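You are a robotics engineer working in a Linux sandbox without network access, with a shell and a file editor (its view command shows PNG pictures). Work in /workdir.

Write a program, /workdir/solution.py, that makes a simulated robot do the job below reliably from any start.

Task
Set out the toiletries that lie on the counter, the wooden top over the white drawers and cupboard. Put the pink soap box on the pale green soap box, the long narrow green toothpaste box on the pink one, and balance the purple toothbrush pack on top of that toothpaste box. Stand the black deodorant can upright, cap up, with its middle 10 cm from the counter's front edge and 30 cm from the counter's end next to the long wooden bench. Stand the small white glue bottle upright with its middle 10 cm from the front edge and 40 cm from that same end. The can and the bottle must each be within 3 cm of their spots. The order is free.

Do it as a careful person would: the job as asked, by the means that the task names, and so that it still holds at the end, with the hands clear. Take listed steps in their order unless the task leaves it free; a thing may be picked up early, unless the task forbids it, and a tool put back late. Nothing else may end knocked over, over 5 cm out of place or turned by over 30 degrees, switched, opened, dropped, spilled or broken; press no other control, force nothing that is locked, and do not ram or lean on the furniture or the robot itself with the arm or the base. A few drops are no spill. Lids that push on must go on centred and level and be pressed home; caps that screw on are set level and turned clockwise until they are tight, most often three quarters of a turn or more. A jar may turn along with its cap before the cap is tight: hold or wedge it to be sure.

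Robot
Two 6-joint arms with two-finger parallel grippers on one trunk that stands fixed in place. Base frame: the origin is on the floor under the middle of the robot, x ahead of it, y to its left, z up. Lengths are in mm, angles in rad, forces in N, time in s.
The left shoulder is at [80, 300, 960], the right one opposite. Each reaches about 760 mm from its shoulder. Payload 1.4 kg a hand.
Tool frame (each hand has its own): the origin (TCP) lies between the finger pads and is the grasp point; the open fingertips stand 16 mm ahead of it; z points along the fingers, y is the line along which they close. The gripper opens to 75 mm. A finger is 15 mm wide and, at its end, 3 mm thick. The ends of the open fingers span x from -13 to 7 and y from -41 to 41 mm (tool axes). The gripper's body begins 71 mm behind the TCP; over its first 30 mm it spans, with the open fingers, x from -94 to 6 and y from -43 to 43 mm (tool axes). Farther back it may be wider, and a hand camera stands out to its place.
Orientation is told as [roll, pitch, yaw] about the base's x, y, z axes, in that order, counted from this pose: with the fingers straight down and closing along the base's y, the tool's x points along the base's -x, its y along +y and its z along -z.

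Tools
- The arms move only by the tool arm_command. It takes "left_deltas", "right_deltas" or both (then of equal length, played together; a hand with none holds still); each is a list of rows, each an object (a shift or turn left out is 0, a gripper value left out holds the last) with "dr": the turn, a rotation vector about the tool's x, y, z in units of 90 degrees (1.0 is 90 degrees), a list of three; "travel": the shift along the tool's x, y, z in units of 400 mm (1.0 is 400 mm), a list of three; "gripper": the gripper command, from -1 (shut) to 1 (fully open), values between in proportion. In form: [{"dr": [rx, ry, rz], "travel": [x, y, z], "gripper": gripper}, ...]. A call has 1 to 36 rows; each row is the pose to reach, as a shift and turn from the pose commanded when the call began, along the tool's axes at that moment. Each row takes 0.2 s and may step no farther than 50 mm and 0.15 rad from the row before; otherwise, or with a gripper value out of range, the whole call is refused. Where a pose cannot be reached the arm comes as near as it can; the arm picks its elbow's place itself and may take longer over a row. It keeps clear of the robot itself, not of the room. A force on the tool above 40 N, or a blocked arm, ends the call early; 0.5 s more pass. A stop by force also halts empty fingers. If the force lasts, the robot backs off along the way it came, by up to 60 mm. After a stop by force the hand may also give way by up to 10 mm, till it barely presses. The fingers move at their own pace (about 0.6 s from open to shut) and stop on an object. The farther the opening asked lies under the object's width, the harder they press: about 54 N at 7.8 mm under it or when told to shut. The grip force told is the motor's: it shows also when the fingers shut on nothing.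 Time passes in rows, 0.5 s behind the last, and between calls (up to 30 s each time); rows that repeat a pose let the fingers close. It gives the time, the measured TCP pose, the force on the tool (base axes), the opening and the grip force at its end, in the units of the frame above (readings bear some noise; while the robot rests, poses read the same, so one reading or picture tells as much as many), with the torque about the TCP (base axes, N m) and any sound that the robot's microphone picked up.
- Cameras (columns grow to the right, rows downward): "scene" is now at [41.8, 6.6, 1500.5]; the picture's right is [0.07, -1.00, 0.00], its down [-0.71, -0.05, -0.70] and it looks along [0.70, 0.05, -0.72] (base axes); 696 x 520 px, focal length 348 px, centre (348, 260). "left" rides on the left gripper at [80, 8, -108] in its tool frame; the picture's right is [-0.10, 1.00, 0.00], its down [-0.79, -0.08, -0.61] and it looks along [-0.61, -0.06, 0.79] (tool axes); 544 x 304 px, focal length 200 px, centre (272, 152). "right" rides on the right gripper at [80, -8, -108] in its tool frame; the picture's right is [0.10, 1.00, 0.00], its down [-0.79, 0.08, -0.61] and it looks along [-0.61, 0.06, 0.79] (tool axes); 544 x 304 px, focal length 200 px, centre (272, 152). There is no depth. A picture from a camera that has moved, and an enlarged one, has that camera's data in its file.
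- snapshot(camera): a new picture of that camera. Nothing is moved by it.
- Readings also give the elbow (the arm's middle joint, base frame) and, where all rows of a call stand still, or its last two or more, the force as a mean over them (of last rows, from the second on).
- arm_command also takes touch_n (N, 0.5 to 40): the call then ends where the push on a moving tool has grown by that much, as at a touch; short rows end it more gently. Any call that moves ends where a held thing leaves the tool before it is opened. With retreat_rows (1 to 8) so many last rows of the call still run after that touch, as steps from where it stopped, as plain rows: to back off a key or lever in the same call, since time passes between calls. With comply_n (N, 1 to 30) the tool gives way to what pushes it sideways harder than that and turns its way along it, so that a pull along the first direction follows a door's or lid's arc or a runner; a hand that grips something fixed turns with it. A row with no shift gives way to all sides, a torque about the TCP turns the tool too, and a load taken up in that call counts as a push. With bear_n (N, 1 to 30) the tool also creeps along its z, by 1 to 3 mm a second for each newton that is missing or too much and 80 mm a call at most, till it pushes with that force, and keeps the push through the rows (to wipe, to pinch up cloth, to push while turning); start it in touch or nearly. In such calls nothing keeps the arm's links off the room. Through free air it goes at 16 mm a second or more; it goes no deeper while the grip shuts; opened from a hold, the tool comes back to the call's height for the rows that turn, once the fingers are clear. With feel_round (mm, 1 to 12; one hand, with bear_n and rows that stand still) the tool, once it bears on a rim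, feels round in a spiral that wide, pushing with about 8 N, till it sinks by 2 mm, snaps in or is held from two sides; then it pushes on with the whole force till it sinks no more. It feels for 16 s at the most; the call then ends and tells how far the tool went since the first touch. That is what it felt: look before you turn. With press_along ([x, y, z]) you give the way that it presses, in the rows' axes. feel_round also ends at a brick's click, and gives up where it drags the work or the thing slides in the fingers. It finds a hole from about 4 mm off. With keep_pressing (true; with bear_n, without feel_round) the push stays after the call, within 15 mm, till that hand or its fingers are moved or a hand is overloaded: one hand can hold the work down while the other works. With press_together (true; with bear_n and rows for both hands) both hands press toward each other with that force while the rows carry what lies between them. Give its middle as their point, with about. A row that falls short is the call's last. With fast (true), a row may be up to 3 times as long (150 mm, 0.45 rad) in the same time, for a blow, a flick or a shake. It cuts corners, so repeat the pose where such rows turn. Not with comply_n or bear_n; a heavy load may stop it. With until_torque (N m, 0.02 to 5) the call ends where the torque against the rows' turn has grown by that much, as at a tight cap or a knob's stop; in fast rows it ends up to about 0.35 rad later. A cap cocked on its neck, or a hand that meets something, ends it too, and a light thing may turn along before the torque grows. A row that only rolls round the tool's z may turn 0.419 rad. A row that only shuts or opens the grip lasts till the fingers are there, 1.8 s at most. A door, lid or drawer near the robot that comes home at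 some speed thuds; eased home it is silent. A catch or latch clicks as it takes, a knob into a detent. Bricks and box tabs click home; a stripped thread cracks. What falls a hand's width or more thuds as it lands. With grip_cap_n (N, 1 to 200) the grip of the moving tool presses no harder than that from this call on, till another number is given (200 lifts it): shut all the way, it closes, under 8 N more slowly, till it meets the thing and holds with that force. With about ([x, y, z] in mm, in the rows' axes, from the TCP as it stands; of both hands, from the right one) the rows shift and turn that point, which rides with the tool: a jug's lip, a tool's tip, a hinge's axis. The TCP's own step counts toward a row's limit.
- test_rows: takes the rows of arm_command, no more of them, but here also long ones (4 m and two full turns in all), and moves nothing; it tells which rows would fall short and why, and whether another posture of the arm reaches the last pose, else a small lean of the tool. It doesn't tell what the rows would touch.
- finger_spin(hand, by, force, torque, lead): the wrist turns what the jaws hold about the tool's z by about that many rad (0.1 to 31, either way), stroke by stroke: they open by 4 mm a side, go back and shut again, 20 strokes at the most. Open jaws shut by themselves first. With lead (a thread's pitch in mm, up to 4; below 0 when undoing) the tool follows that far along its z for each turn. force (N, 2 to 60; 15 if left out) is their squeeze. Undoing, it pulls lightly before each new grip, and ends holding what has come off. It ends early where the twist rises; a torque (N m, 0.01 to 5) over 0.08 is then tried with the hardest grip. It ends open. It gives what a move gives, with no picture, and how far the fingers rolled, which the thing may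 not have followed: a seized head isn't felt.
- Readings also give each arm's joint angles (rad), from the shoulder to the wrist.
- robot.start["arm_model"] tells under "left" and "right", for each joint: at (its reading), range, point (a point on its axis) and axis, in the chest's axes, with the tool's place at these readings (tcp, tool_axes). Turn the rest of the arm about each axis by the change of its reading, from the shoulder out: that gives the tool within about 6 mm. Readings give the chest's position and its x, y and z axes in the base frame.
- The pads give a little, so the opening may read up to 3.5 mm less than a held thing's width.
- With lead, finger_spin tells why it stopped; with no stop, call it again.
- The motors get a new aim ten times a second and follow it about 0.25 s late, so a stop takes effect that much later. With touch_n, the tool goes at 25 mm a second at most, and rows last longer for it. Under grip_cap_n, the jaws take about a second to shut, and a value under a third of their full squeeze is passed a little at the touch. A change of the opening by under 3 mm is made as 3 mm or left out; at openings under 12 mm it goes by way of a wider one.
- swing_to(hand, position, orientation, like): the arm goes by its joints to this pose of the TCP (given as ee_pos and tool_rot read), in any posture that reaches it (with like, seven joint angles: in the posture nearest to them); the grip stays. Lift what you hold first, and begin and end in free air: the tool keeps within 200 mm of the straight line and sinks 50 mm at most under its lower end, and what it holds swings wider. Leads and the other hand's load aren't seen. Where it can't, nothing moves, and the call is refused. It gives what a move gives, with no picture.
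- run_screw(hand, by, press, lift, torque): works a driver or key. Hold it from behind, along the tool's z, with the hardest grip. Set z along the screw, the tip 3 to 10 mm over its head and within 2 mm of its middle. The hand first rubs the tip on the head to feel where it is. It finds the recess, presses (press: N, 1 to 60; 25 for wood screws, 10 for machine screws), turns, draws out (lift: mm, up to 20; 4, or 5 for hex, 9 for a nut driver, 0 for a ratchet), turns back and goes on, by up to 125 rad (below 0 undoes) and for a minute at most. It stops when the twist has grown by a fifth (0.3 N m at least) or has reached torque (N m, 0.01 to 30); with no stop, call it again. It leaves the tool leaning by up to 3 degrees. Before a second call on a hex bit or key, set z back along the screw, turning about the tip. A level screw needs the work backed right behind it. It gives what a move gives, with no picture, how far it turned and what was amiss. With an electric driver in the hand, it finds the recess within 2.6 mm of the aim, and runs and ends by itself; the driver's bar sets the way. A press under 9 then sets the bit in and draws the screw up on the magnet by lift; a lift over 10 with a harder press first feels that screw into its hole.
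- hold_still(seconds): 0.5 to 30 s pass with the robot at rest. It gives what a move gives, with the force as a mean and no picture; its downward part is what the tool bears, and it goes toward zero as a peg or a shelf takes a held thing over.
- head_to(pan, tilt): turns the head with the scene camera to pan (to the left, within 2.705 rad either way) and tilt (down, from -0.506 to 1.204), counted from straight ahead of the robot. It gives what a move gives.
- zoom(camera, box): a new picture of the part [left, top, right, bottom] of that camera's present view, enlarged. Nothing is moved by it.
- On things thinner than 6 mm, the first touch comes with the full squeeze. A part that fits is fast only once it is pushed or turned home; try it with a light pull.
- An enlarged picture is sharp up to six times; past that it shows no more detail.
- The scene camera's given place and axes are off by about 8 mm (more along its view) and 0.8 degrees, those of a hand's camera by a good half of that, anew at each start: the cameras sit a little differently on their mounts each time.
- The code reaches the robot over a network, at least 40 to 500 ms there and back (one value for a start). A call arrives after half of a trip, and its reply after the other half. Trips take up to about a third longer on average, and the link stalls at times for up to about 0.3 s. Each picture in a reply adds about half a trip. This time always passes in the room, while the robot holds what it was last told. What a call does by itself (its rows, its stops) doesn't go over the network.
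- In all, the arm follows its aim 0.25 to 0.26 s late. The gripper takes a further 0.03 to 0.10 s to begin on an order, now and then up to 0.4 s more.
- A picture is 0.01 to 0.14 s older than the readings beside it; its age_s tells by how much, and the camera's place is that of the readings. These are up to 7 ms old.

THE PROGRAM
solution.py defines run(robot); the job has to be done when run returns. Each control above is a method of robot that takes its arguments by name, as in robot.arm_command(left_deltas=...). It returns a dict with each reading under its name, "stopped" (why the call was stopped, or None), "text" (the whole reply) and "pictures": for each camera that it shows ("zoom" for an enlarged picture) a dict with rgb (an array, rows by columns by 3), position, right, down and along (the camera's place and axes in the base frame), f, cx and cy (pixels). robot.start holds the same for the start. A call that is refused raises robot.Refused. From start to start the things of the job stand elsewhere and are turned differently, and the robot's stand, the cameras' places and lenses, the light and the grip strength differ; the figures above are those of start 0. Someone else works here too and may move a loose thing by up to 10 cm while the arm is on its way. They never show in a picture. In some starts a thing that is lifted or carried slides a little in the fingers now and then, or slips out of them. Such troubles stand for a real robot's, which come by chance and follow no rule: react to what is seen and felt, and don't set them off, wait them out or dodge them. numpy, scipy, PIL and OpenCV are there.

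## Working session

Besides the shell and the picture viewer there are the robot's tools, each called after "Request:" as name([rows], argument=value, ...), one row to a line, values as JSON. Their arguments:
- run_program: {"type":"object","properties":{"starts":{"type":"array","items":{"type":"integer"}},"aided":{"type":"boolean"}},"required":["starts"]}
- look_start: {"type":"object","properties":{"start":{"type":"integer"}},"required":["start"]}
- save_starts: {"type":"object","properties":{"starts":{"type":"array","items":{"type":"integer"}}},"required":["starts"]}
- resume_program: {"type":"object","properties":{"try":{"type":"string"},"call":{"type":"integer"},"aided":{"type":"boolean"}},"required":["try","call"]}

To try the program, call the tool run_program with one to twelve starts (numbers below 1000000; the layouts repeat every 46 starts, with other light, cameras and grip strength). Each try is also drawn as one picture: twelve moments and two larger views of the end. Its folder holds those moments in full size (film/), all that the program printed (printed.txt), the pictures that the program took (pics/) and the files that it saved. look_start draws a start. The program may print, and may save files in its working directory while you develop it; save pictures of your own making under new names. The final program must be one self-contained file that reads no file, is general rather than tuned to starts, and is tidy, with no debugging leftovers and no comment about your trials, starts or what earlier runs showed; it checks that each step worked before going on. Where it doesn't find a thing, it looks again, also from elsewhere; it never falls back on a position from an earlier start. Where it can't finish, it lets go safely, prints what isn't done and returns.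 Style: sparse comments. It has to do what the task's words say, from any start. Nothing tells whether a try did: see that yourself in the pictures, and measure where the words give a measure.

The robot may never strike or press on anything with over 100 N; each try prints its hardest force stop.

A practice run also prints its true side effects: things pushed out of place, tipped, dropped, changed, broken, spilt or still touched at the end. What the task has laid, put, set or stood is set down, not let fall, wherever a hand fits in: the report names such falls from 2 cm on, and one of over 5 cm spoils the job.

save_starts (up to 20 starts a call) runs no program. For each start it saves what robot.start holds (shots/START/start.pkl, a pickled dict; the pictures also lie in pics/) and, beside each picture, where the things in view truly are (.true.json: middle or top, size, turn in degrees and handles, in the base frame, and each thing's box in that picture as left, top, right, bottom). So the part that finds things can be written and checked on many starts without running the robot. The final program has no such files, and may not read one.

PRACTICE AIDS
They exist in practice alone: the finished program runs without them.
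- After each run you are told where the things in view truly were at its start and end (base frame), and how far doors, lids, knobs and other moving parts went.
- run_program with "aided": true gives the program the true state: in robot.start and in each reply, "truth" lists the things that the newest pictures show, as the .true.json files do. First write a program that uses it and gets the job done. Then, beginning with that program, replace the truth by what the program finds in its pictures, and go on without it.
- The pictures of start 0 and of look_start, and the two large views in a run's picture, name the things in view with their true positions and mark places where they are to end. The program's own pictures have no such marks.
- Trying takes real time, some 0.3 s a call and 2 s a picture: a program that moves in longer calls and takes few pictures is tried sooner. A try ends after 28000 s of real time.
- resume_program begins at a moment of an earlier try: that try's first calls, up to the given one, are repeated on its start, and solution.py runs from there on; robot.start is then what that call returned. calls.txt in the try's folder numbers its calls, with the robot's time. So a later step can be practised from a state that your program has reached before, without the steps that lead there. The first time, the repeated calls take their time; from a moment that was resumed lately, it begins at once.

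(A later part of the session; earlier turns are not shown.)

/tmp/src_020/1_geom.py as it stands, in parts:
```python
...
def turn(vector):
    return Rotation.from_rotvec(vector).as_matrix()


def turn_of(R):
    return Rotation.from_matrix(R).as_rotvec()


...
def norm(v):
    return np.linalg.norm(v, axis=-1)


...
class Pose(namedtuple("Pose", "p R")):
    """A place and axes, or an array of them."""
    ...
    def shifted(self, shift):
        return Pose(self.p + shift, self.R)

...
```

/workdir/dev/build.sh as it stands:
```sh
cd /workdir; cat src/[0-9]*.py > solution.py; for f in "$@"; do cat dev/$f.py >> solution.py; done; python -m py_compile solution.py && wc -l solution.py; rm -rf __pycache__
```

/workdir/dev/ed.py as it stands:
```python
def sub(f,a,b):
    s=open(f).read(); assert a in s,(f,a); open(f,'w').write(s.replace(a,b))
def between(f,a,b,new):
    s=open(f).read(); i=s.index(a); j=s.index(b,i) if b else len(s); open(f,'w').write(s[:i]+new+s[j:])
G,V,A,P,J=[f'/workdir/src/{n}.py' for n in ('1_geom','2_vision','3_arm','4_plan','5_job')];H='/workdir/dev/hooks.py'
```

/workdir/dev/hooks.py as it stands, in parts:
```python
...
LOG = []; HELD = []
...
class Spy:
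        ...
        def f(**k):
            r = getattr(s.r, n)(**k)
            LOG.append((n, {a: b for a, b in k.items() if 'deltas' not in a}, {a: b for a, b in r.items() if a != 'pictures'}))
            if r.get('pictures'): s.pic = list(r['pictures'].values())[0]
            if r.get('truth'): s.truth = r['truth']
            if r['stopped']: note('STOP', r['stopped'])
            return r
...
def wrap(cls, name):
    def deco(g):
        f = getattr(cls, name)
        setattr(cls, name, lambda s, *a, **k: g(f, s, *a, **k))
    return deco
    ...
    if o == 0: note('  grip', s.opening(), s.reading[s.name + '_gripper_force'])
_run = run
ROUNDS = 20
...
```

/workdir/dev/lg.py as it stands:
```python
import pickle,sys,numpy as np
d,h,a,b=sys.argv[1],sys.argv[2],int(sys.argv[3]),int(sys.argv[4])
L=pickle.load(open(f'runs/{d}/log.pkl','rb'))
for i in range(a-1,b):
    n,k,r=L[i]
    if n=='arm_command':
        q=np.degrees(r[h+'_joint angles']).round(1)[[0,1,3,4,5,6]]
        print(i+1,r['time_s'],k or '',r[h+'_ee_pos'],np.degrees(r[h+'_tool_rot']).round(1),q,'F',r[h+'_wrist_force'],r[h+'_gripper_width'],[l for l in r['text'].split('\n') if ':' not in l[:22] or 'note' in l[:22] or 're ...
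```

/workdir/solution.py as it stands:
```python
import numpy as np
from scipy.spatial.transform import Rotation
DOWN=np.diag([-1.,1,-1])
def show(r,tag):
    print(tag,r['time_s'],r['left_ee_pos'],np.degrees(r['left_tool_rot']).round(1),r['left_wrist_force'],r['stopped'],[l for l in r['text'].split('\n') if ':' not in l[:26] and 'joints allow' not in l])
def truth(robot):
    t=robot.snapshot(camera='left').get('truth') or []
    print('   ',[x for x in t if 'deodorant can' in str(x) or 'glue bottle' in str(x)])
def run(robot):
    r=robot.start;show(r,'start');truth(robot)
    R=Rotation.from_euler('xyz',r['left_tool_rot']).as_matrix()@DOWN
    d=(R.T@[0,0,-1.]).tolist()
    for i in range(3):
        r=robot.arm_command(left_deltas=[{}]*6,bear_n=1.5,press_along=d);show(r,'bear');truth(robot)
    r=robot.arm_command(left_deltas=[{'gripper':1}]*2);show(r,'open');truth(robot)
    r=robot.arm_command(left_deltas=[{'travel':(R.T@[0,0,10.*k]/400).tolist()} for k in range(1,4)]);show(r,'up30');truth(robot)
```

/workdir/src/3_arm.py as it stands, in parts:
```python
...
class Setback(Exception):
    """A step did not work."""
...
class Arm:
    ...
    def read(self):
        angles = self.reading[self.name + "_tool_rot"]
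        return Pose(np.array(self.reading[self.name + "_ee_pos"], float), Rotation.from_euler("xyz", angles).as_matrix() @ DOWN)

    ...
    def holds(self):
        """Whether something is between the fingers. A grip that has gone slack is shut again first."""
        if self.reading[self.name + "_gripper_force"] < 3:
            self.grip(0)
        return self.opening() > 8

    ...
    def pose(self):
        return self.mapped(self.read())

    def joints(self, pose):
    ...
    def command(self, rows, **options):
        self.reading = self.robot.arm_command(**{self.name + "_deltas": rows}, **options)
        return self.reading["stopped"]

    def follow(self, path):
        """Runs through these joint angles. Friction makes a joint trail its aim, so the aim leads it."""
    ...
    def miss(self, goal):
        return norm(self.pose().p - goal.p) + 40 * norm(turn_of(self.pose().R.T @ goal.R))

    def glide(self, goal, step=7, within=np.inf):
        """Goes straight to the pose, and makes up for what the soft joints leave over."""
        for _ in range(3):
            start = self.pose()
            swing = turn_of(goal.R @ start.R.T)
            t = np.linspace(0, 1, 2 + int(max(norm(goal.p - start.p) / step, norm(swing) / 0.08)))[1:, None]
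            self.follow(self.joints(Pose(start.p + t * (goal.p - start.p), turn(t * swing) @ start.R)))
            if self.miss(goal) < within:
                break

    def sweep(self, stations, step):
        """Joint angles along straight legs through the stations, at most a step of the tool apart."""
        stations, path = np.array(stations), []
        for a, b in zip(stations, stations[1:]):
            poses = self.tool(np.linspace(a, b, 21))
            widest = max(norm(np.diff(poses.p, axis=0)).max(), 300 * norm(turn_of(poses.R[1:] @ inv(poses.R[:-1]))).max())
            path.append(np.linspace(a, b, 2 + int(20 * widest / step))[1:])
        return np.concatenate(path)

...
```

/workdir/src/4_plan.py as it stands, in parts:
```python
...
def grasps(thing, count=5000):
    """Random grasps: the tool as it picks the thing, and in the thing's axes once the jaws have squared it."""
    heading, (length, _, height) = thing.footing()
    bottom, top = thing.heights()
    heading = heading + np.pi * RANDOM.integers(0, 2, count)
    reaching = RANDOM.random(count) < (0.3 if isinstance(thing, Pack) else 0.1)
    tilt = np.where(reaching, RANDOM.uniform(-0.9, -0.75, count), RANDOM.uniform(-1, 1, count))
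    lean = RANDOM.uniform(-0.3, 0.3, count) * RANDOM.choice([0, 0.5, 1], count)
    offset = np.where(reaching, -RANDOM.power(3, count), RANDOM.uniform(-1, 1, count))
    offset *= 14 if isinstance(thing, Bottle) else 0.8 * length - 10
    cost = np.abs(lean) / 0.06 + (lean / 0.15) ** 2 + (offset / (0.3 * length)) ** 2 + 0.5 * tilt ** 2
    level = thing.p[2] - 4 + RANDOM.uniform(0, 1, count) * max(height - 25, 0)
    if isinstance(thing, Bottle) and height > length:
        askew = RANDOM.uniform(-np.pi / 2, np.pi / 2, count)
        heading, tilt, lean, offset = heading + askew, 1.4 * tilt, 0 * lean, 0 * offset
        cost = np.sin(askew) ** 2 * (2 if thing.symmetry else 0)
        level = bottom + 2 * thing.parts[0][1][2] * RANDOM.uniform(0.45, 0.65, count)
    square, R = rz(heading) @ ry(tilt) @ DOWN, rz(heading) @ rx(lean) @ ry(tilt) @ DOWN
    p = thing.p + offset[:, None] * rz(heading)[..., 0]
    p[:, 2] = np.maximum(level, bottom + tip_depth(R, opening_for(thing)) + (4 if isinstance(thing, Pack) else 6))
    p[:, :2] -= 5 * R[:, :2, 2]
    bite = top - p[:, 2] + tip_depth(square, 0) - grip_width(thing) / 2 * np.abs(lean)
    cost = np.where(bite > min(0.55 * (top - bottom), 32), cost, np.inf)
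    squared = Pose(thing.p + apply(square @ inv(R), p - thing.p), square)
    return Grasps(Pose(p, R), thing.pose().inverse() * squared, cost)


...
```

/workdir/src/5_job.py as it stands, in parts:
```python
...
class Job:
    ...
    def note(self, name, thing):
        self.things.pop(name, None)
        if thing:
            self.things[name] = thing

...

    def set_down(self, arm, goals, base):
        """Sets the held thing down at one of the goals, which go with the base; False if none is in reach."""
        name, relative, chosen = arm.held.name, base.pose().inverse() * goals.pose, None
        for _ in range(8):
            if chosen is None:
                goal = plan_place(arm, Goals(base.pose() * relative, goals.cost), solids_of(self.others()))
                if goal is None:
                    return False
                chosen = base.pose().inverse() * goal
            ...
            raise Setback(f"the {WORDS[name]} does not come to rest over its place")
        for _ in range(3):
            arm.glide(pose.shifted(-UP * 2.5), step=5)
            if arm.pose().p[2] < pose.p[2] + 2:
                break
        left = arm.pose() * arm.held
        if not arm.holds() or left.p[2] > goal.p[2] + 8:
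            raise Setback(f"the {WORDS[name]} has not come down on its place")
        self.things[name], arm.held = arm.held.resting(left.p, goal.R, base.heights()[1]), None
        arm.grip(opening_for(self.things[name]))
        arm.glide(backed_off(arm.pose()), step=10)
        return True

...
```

Request:
resume_program(try="020_start119", call=34, aided=true)

```text
start 119: the program ran to its end; ended at 69 s after 11 calls; force stops 0; side effects: none; picture: runs/021_start119/film.png
truly, at the start (base frame, mm): soap box middle [428.0, 86.0, 915.0], turned -57.0 degrees; soap box middle [460.0, -180.0, 915.0], turned 122.0 degrees; toothpaste box middle [470.0, -326.0, 917.0], turned -168.0 degrees; toothbrush pack middle [667.0, -234.0, 907.0], turned -142.0 degrees; deodorant can middle [470.0, 228.0, 924.0], turned 180.0 degrees; counter top [668.0, 80.0, 900.0], turned 90.0 degrees; glue bottle middle [578.0, 85.0, 944.0], turned -71.0 degrees; deodorant cap middle [470.0, 278.0, 924.0], turned 180.0 degrees; orange juice bottle middle [580.0, 410.0, 1016.0], turned -100.0 degrees; drink can middle [540.0, 510.0, 957.0], turned -100.0 degrees; top drawer unit drawer middle [627.0, 380.0, 781.0], slid to 0.0 (shut 0.0, open 475.0); glue cap middle [578.0, 85.0, 993.0], turned -71.0 degrees; lid middle [580.0, 410.0, 1129.0], turned -100.0 degrees; right stock cupboard door middle [427.0, -269.0, 511.0], turned to 0.0 degrees (shut 0.0, open 108.0); second drawer unit drawer middle [627.0, 380.0, 637.0], slid to 0.0 (shut 0.0, open 475.0)
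truly, at the end (base frame, mm): soap box middle [428.0, 86.0, 915.0], turned -57.0 degrees; soap box middle [460.0, -180.0, 915.0], turned 122.0 degrees; toothpaste box middle [470.0, -326.0, 917.0], turned -168.0 degrees; toothbrush pack middle [667.0, -234.0, 907.0], turned -142.0 degrees; deodorant can middle [482.0, 293.0, 958.0], turned 162.0 degrees; counter top [668.0, 80.0, 900.0], turned 90.0 degrees; glue bottle middle [578.0, 85.0, 944.0], turned -71.0 degrees; deodorant cap middle [482.0, 293.0, 1008.0], turned 162.0 degrees; orange juice bottle middle [580.0, 410.0, 1016.0], turned -100.0 degrees; lid middle [580.0, 410.0, 1129.0], turned -100.0 degrees; drink can middle [540.0, 510.0, 957.0], turned -100.0 degrees; glue cap middle [578.0, 85.0, 993.0], turned -71.0 degrees; top drawer unit drawer middle [627.0, 380.0, 781.0], slid to 0.0 (shut 0.0, open 475.0); second drawer unit drawer middle [627.0, 380.0, 637.0], slid to 0.0 (shut 0.0, open 475.0)
truly, parts that move: top drawer unit drawer slides from 0 (shut) to 475 (open) mm: 0 at the start, 0 to 0 on the way, 0 at the end; right stock cupboard door turns from 0 (shut) to 108 (open) degrees: 0 at the start, 0 to 0 on the way, 0 at the end; second drawer unit drawer slides from 0 (shut) to 475 (open) mm: 0 at the start, 0 to 0 on the way, 0 at the end
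start 56.6 [489.1, 290.7, 998.9] [  -7.1   56.4 -121.4] [5.1, -3.0, 0.7] None []
    [{'name': 'deodorant can', 'centre': [480.0, 293.0, 983.0], 'size': [49.0, 49.0, 116.0], 'yaw': 162.0, 'tilt': 2, 'foot_top_z': [924.0, 1042.0]}, {'name': 'glue bottle', 'centre': [578.0, 85.0, 944.0], 'size': [43.0, 32.0, 88.0], 'yaw': -71.0, 'tilt': 0, 'foot_top_z': [900.0, 988.0]}]
bear 59.0 [488.9, 290.6, 982.5] [  -7.    56.4 -121.4] [1.0, 0.3, 0.1] None []
    [{'name': 'deodorant can', 'centre': [480.0, 293.0, 968.0], 'size': [49.0, 49.0, 116.0], 'yaw': 162.0, 'tilt': 2, 'foot_top_z': [909.0, 1027.0]}, {'name': 'glue bottle', 'centre': [578.0, 85.0, 944.0], 'size': [43.0, 32.0, 88.0], 'yaw': -71.0, 'tilt': 0, 'foot_top_z': [900.0, 988.0]}]
bear 61.6 [489.8, 290.9, 973.0] [  -6.3   57.  -120.9] [0.4, 0.2, 1.0] None []
    [{'name': 'deodorant can', 'centre': [481.0, 293.0, 959.0], 'size': [49.0, 49.0, 116.0], 'yaw': 162.0, 'tilt': 1, 'foot_top_z': [900.0, 1017.0]}, {'name': 'glue bottle', 'centre': [578.0, 85.0, 944.0], 'size': [43.0, 32.0, 88.0], 'yaw': -71.0, 'tilt': 0, 'foot_top_z': [900.0, 988.0]}]
bear 64.2 [490.3, 291.2, 972.6] [  -5.9   57.7 -120.6] [0.6, -0.2, 3.7] None []
    [{'name': 'deodorant can', 'centre': [482.0, 293.0, 958.0], 'size': [49.0, 49.0, 116.0], 'yaw': 162.0, 'tilt': 1, 'foot_top_z': [900.0, 1017.0]}, {'name': 'glue bottle', 'centre': [578.0, 85.0, 944.0], 'size': [43.0, 32.0, 88.0], 'yaw': -71.0, 'tilt': 0, 'foot_top_z': [900.0, 988.0]}]
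open 66.2 [490.4, 291.5, 970.1] [  -6.6   57.7 -121.2] [0.5, 0.4, 0.9] None []
    [{'name': 'deodorant can', 'centre': [482.0, 293.0, 958.0], 'size': [49.0, 49.0, 116.0], 'yaw': 162.0, 'tilt': 0, 'foot_top_z': [900.0, 1016.0]}, {'name': 'glue bottle', 'centre': [578.0, 85.0, 944.0], 'size': [43.0, 32.0, 88.0], 'yaw': -71.0, 'tilt': 0, 'foot_top_z': [900.0, 988.0]}]
up30 68.1 [488.8, 292.0, 988.3] [ -10.2   57.4 -124.1] [-0.3, 0.5, -2.4] None []
    [{'name': 'deodorant can', 'centre': [482.0, 293.0, 958.0], 'size': [49.0, 49.0, 116.0], 'yaw': 162.0, 'tilt': 0, 'foot_top_z': [900.0, 1016.0]}, {'name': 'glue bottle', 'centre': [578.0, 85.0, 944.0], 'size': [43.0, 32.0, 88.0], 'yaw': -71.0, 'tilt': 0, 'foot_top_z': [900.0, 988.0]}]
```

```bash
cd /workdir && python dev/lg.py 020_start116 right 150 160 | cut -c1-130; python dev/lg.py 020_start116 right 173 184 | cut -c1-130; ls runs/020_start116/pics | grep -E "^(17|18|15)" | head -20; python - <<'E'
import cv2,glob,numpy as np
fs=sorted(glob.glob('/workdir/runs/020_start116/pics/*right.png'))
print([f.split('/')[-1] for f in fs][-12:])
E
```

```text
150 298.3  [643.5, -156.5, 943.3] [ -1.9 -49.6  62.3] [  6.4  59.2  33.2  52.7  52.3 -42.8] F [-6.6, -1.7, 0.0] 49.1 ["right joint
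152 300.6  [651.7, -144.4, 927.1] [ -2.8 -49.8  63.3] [  7.5  61.9  31.9  50.2  52.9 -42. ] F [-1.4, -1.6, -0.4] 49.1 ["right join
153 301.9  [649.4, -144.6, 930.3] [ -2.1 -49.5  62.8] [  7.5  62.2  30.3  52.   52.9 -42. ] F [-7.9, -0.9, -0.9] 49.1 ["right join
154 303.1  [648.8, -143.7, 919.7] [ -0.9 -49.1  61.6] [  7.6  62.4  32.2  50.5  53.  -41.5] F [9.1, -0.7, 2.1] 49.1 ["right joints
156 305.8  [648.5, -144.2, 919.6] [ -1.1 -49.   61.7] [  7.6  62.   32.9  50.1  53.2 -41.6] F [-4.3, -0.3, 0.1] 34.3 ["right joint
157 307.0  [647.3, -144.3, 919.3] [ -0.3 -48.6  61.1] [  7.6  62.6  31.6  51.4  53.1 -41.6] F [4.2, 0.0, 1.5] 34.3 ["right joints 
158 308.2  [648.4, -144.4, 922.5] [ -0.8 -48.8  61.4] [  7.6  62.7  30.8  51.8  53.2 -41.6] F [-7.1, -1.1, -2.1] 34.3 ["right join
159 309.4  [648.4, -144.4, 922.7] [ -0.8 -48.9  61.4] [  7.6  62.7  30.8  51.8  53.2 -41.6] F [-5.2, -1.3, -2.2] 34.3 ["right join
160 311.2  [648.2, -145.2, 922.4] [ -0.8 -48.8  61.4] [  7.5  62.7  30.8  51.8  53.1 -41.6] F [1.6, -0.2, 1.1] 50.4 ["right joints
173 341.0  [627.3, -186.7, 925.5] [ -2.2 -48.5  62.7] [  3.5  51.8  50.1  46.   51.4 -46.8] F [-8.0, -0.4, 0.7] 50.4 ["right joint
174 342.2  [628.3, -188.8, 924.5] [ -1.9 -48.6  61.8] [  3.3  51.8  50.5  45.3  51.5 -46.1] F [-0.4, 0.3, -1.4] 50.4 ["right joint
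176 345.1  [628.2, -189.8, 922.2] [ -1.6 -48.4  61.2] [  3.2  51.7  51.1  44.9  51.8 -45.8] F [1.1, -0.4, -0.3] 29.5 ["right joint
177 346.3  [630.3, -190.5, 927.9] [ -2.6 -48.7  61.9] [  3.2  51.7  50.   45.4  51.8 -45.9] F [10.5, 0.4, 1.1] 29.5 ["right joints
178 347.5  [628.8, -187.4, 919.6] [ -1.8 -48.7  61.7] [  3.4  51.8  51.6  44.   51.6 -45.8] F [-2.0, -0.2, 1.0] 29.5 ["right joint
179 348.9  [628.0, -189.7, 920.3] [ -1.5 -48.5  61.1] [  3.2  51.7  51.5  44.5  51.6 -45.8] F [5.5, -0.2, 0.2] 29.5 ["right joints
180 350.7  [626.6, -190.7, 920.2] [ -0.9 -48.1  60.5] [  3.2  51.7  51.3  45.1  51.9 -45.6] F [-4.3, 0.1, -1.1] 19.6 ["right joint
181 352.9  [611.1, -216.0, 965.1] [ -0.2 -47.9  60.3] [  0.3  48.9  45.7  56.2  50.2 -49.1] F [7.0, 0.9, 0.2] 20.5 ["right joints 
183 354.3  [610.4, -214.7, 964.8] [ -0.2 -47.8  60.5] [  0.5  48.9  45.8  56.3  50.2 -49.2] F [2.0, -0.7, 0.5] 0.0 ["right joints 
184 355.5  [610.4, -214.5, 964.9] [ -0.2 -47.9  60.5] [  0.5  48.9  45.8  56.3  50.2 -49.2] F [1.8, 0.1, 0.0] 0.0 ["right joints a
150_zoom.json
150_zoom.png
155_right.json
155_right.png
157_right.json
157_right.png
170_right.json
170_right.png
177_zoom.json
177_zoom.png
181_right.json
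181_right.png
184_right.json
184_right.png
188_right.json
188_right.png
['188_right.png', '204_right.png', '207_right.png', '210_right.png', '218_right.png', '229_right.png', '233_right.png', '235_right.png', '237_right.png', '245_right.png', '248_right.png', '251_right.png']
```

```bash
cd /workdir && python - <<'E'
exec(open('/workdir/dev/ed.py').read())
sub(P,"RANDOM.uniform(-0.9, -0.75, count)","RANDOM.uniform(-0.9, -0.78, count)")
sub(P,"-RANDOM.power(3, count)","-RANDOM.power(1.5, count)")
sub(P,"(0.3 if isinstance(thing, Pack) else 0.1)","(0.4 if isinstance(thing, Pack) else 0.1)")
between(A,"    def glide(self","    def sweep(",'''    def glide(self, goal, step=7, within=None):
        """Goes straight to the pose; with a tolerance, it makes up for what the soft joints leave over."""
        for _ in range(3 if within else 1):
            if within and self.miss(goal) < within:
                break
            start = self.pose()
            swing = turn_of(goal.R @ start.R.T)
            t = np.linspace(0, 1, 2 + int(max(norm(goal.p - start.p) / step, norm(swing) / 0.08)))[1:, None]
            self.follow(self.joints(Pose(start.p + t * (goal.p - start.p), turn(t * swing) @ start.R)))

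    def touch_down(self, farthest):
        """Creeps down until what the hand holds bears on something; False if it hasn't after that many mm."""
        lowest = self.pose().p[2] - farthest
        while (before := self.pose()).p[2] > lowest:
            if stopped := self.command([{}] * 6, bear_n=1.5, press_along=(-UP @ before.R).tolist()):
                raise Setback(stopped)
            if before.p[2] - self.pose().p[2] < 3:
                return True
        return False

''')
between(J,"        for _ in range(3):\n            arm.glide(pose.shifted(-UP * 2.5), step=5)","        self.things[name], arm.held = arm.held.resting",'''        if not self.lower(arm, pose, base is self.counter) or not arm.holds():
            raise Setback(f"the {WORDS[name]} has not come down on its place")
        left = arm.pose() * arm.held
''')
sub(J,"    def set_down(self, arm, goals, base):",'''    def lower(self, arm, pose, firm):
        """Lowers the held thing: by feel onto the firm counter, by sight onto the stack, which a push might tip."""
        if firm:
            if not arm.touch_down(40) or arm.pose().p[2] > pose.p[2] + 22:
                return False
            arm.offset[2] += pose.p[2] - arm.pose().p[2]
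            return True
        for _ in range(3):
            arm.glide(pose.shifted(-UP * 2.5), step=5)
            if arm.pose().p[2] < pose.p[2] + 2:
                break
        return arm.pose().p[2] < pose.p[2] + 8

    def set_down(self, arm, goals, base):''')
s=open(H).read()
s=s.replace("_run = run","""@wrap(Job, 'lower')
def _(f, s, arm, pose, firm):
    n = len(LOG); z = arm.offset[2]; ok = f(s, arm, pose, firm)
    note('  glide down', arm.held.name, ok, len(LOG) - n, 'dz', round(arm.offset[2] - z, 1), 'left', pose.p - arm.pose().p, np.degrees(turn_of(pose.R.T @ arm.pose().R)), 'F', np.array(arm.reading[arm.name + '_wrist_force']))
    return ok
_run = run""")
open(H,'w').write(s)
E
python --version; grep -n "lift in" -A8 src/4_plan.py | head -12; sh dev/build.sh hooks
```

```text
Python 3.13.15
128:    for reserve, lift in ((0.7, 0), (0.3, 0), (0.1, 0), (0.1, 6), (0.1, 12)):
129-        poses = goals.pose.shifted(UP * lift)
130-        place = poses * arm.held.pose().inverse()
131-        best, _ = cheapest(goals.cost + ease(arm, place, opening, reserve, loaded=True),
132-                           lambda i: crowding(arm, place.pick(i), opening, solids, reserve))
133-        if best is not None:
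134-            return poses.pick(best)
135-    return None
136-
1710 solution.py
```

```bash
cd /workdir && python - <<'E'
exec(open('/workdir/dev/ed.py').read())
between(A,"    def touch_down(","    def sweep(",'''    def touch_down(self):
        """Creeps down until what the hand holds bears on something; False if it doesn't within some centimetres."""
        height = np.inf
        for _ in range(4):
            stopped = self.command([{}] * 6, bear_n=1.5, press_along=(-UP @ self.pose().R).tolist())
            if stopped:
                raise Setback(stopped)
            before, height = height, self.pose().p[2]
            if before - height < 3:
                return True
        return False

''')
sub(J,"arm.touch_down(40)","arm.touch_down()")
E
sh dev/build.sh hooks
```

```text
1712 solution.py
```

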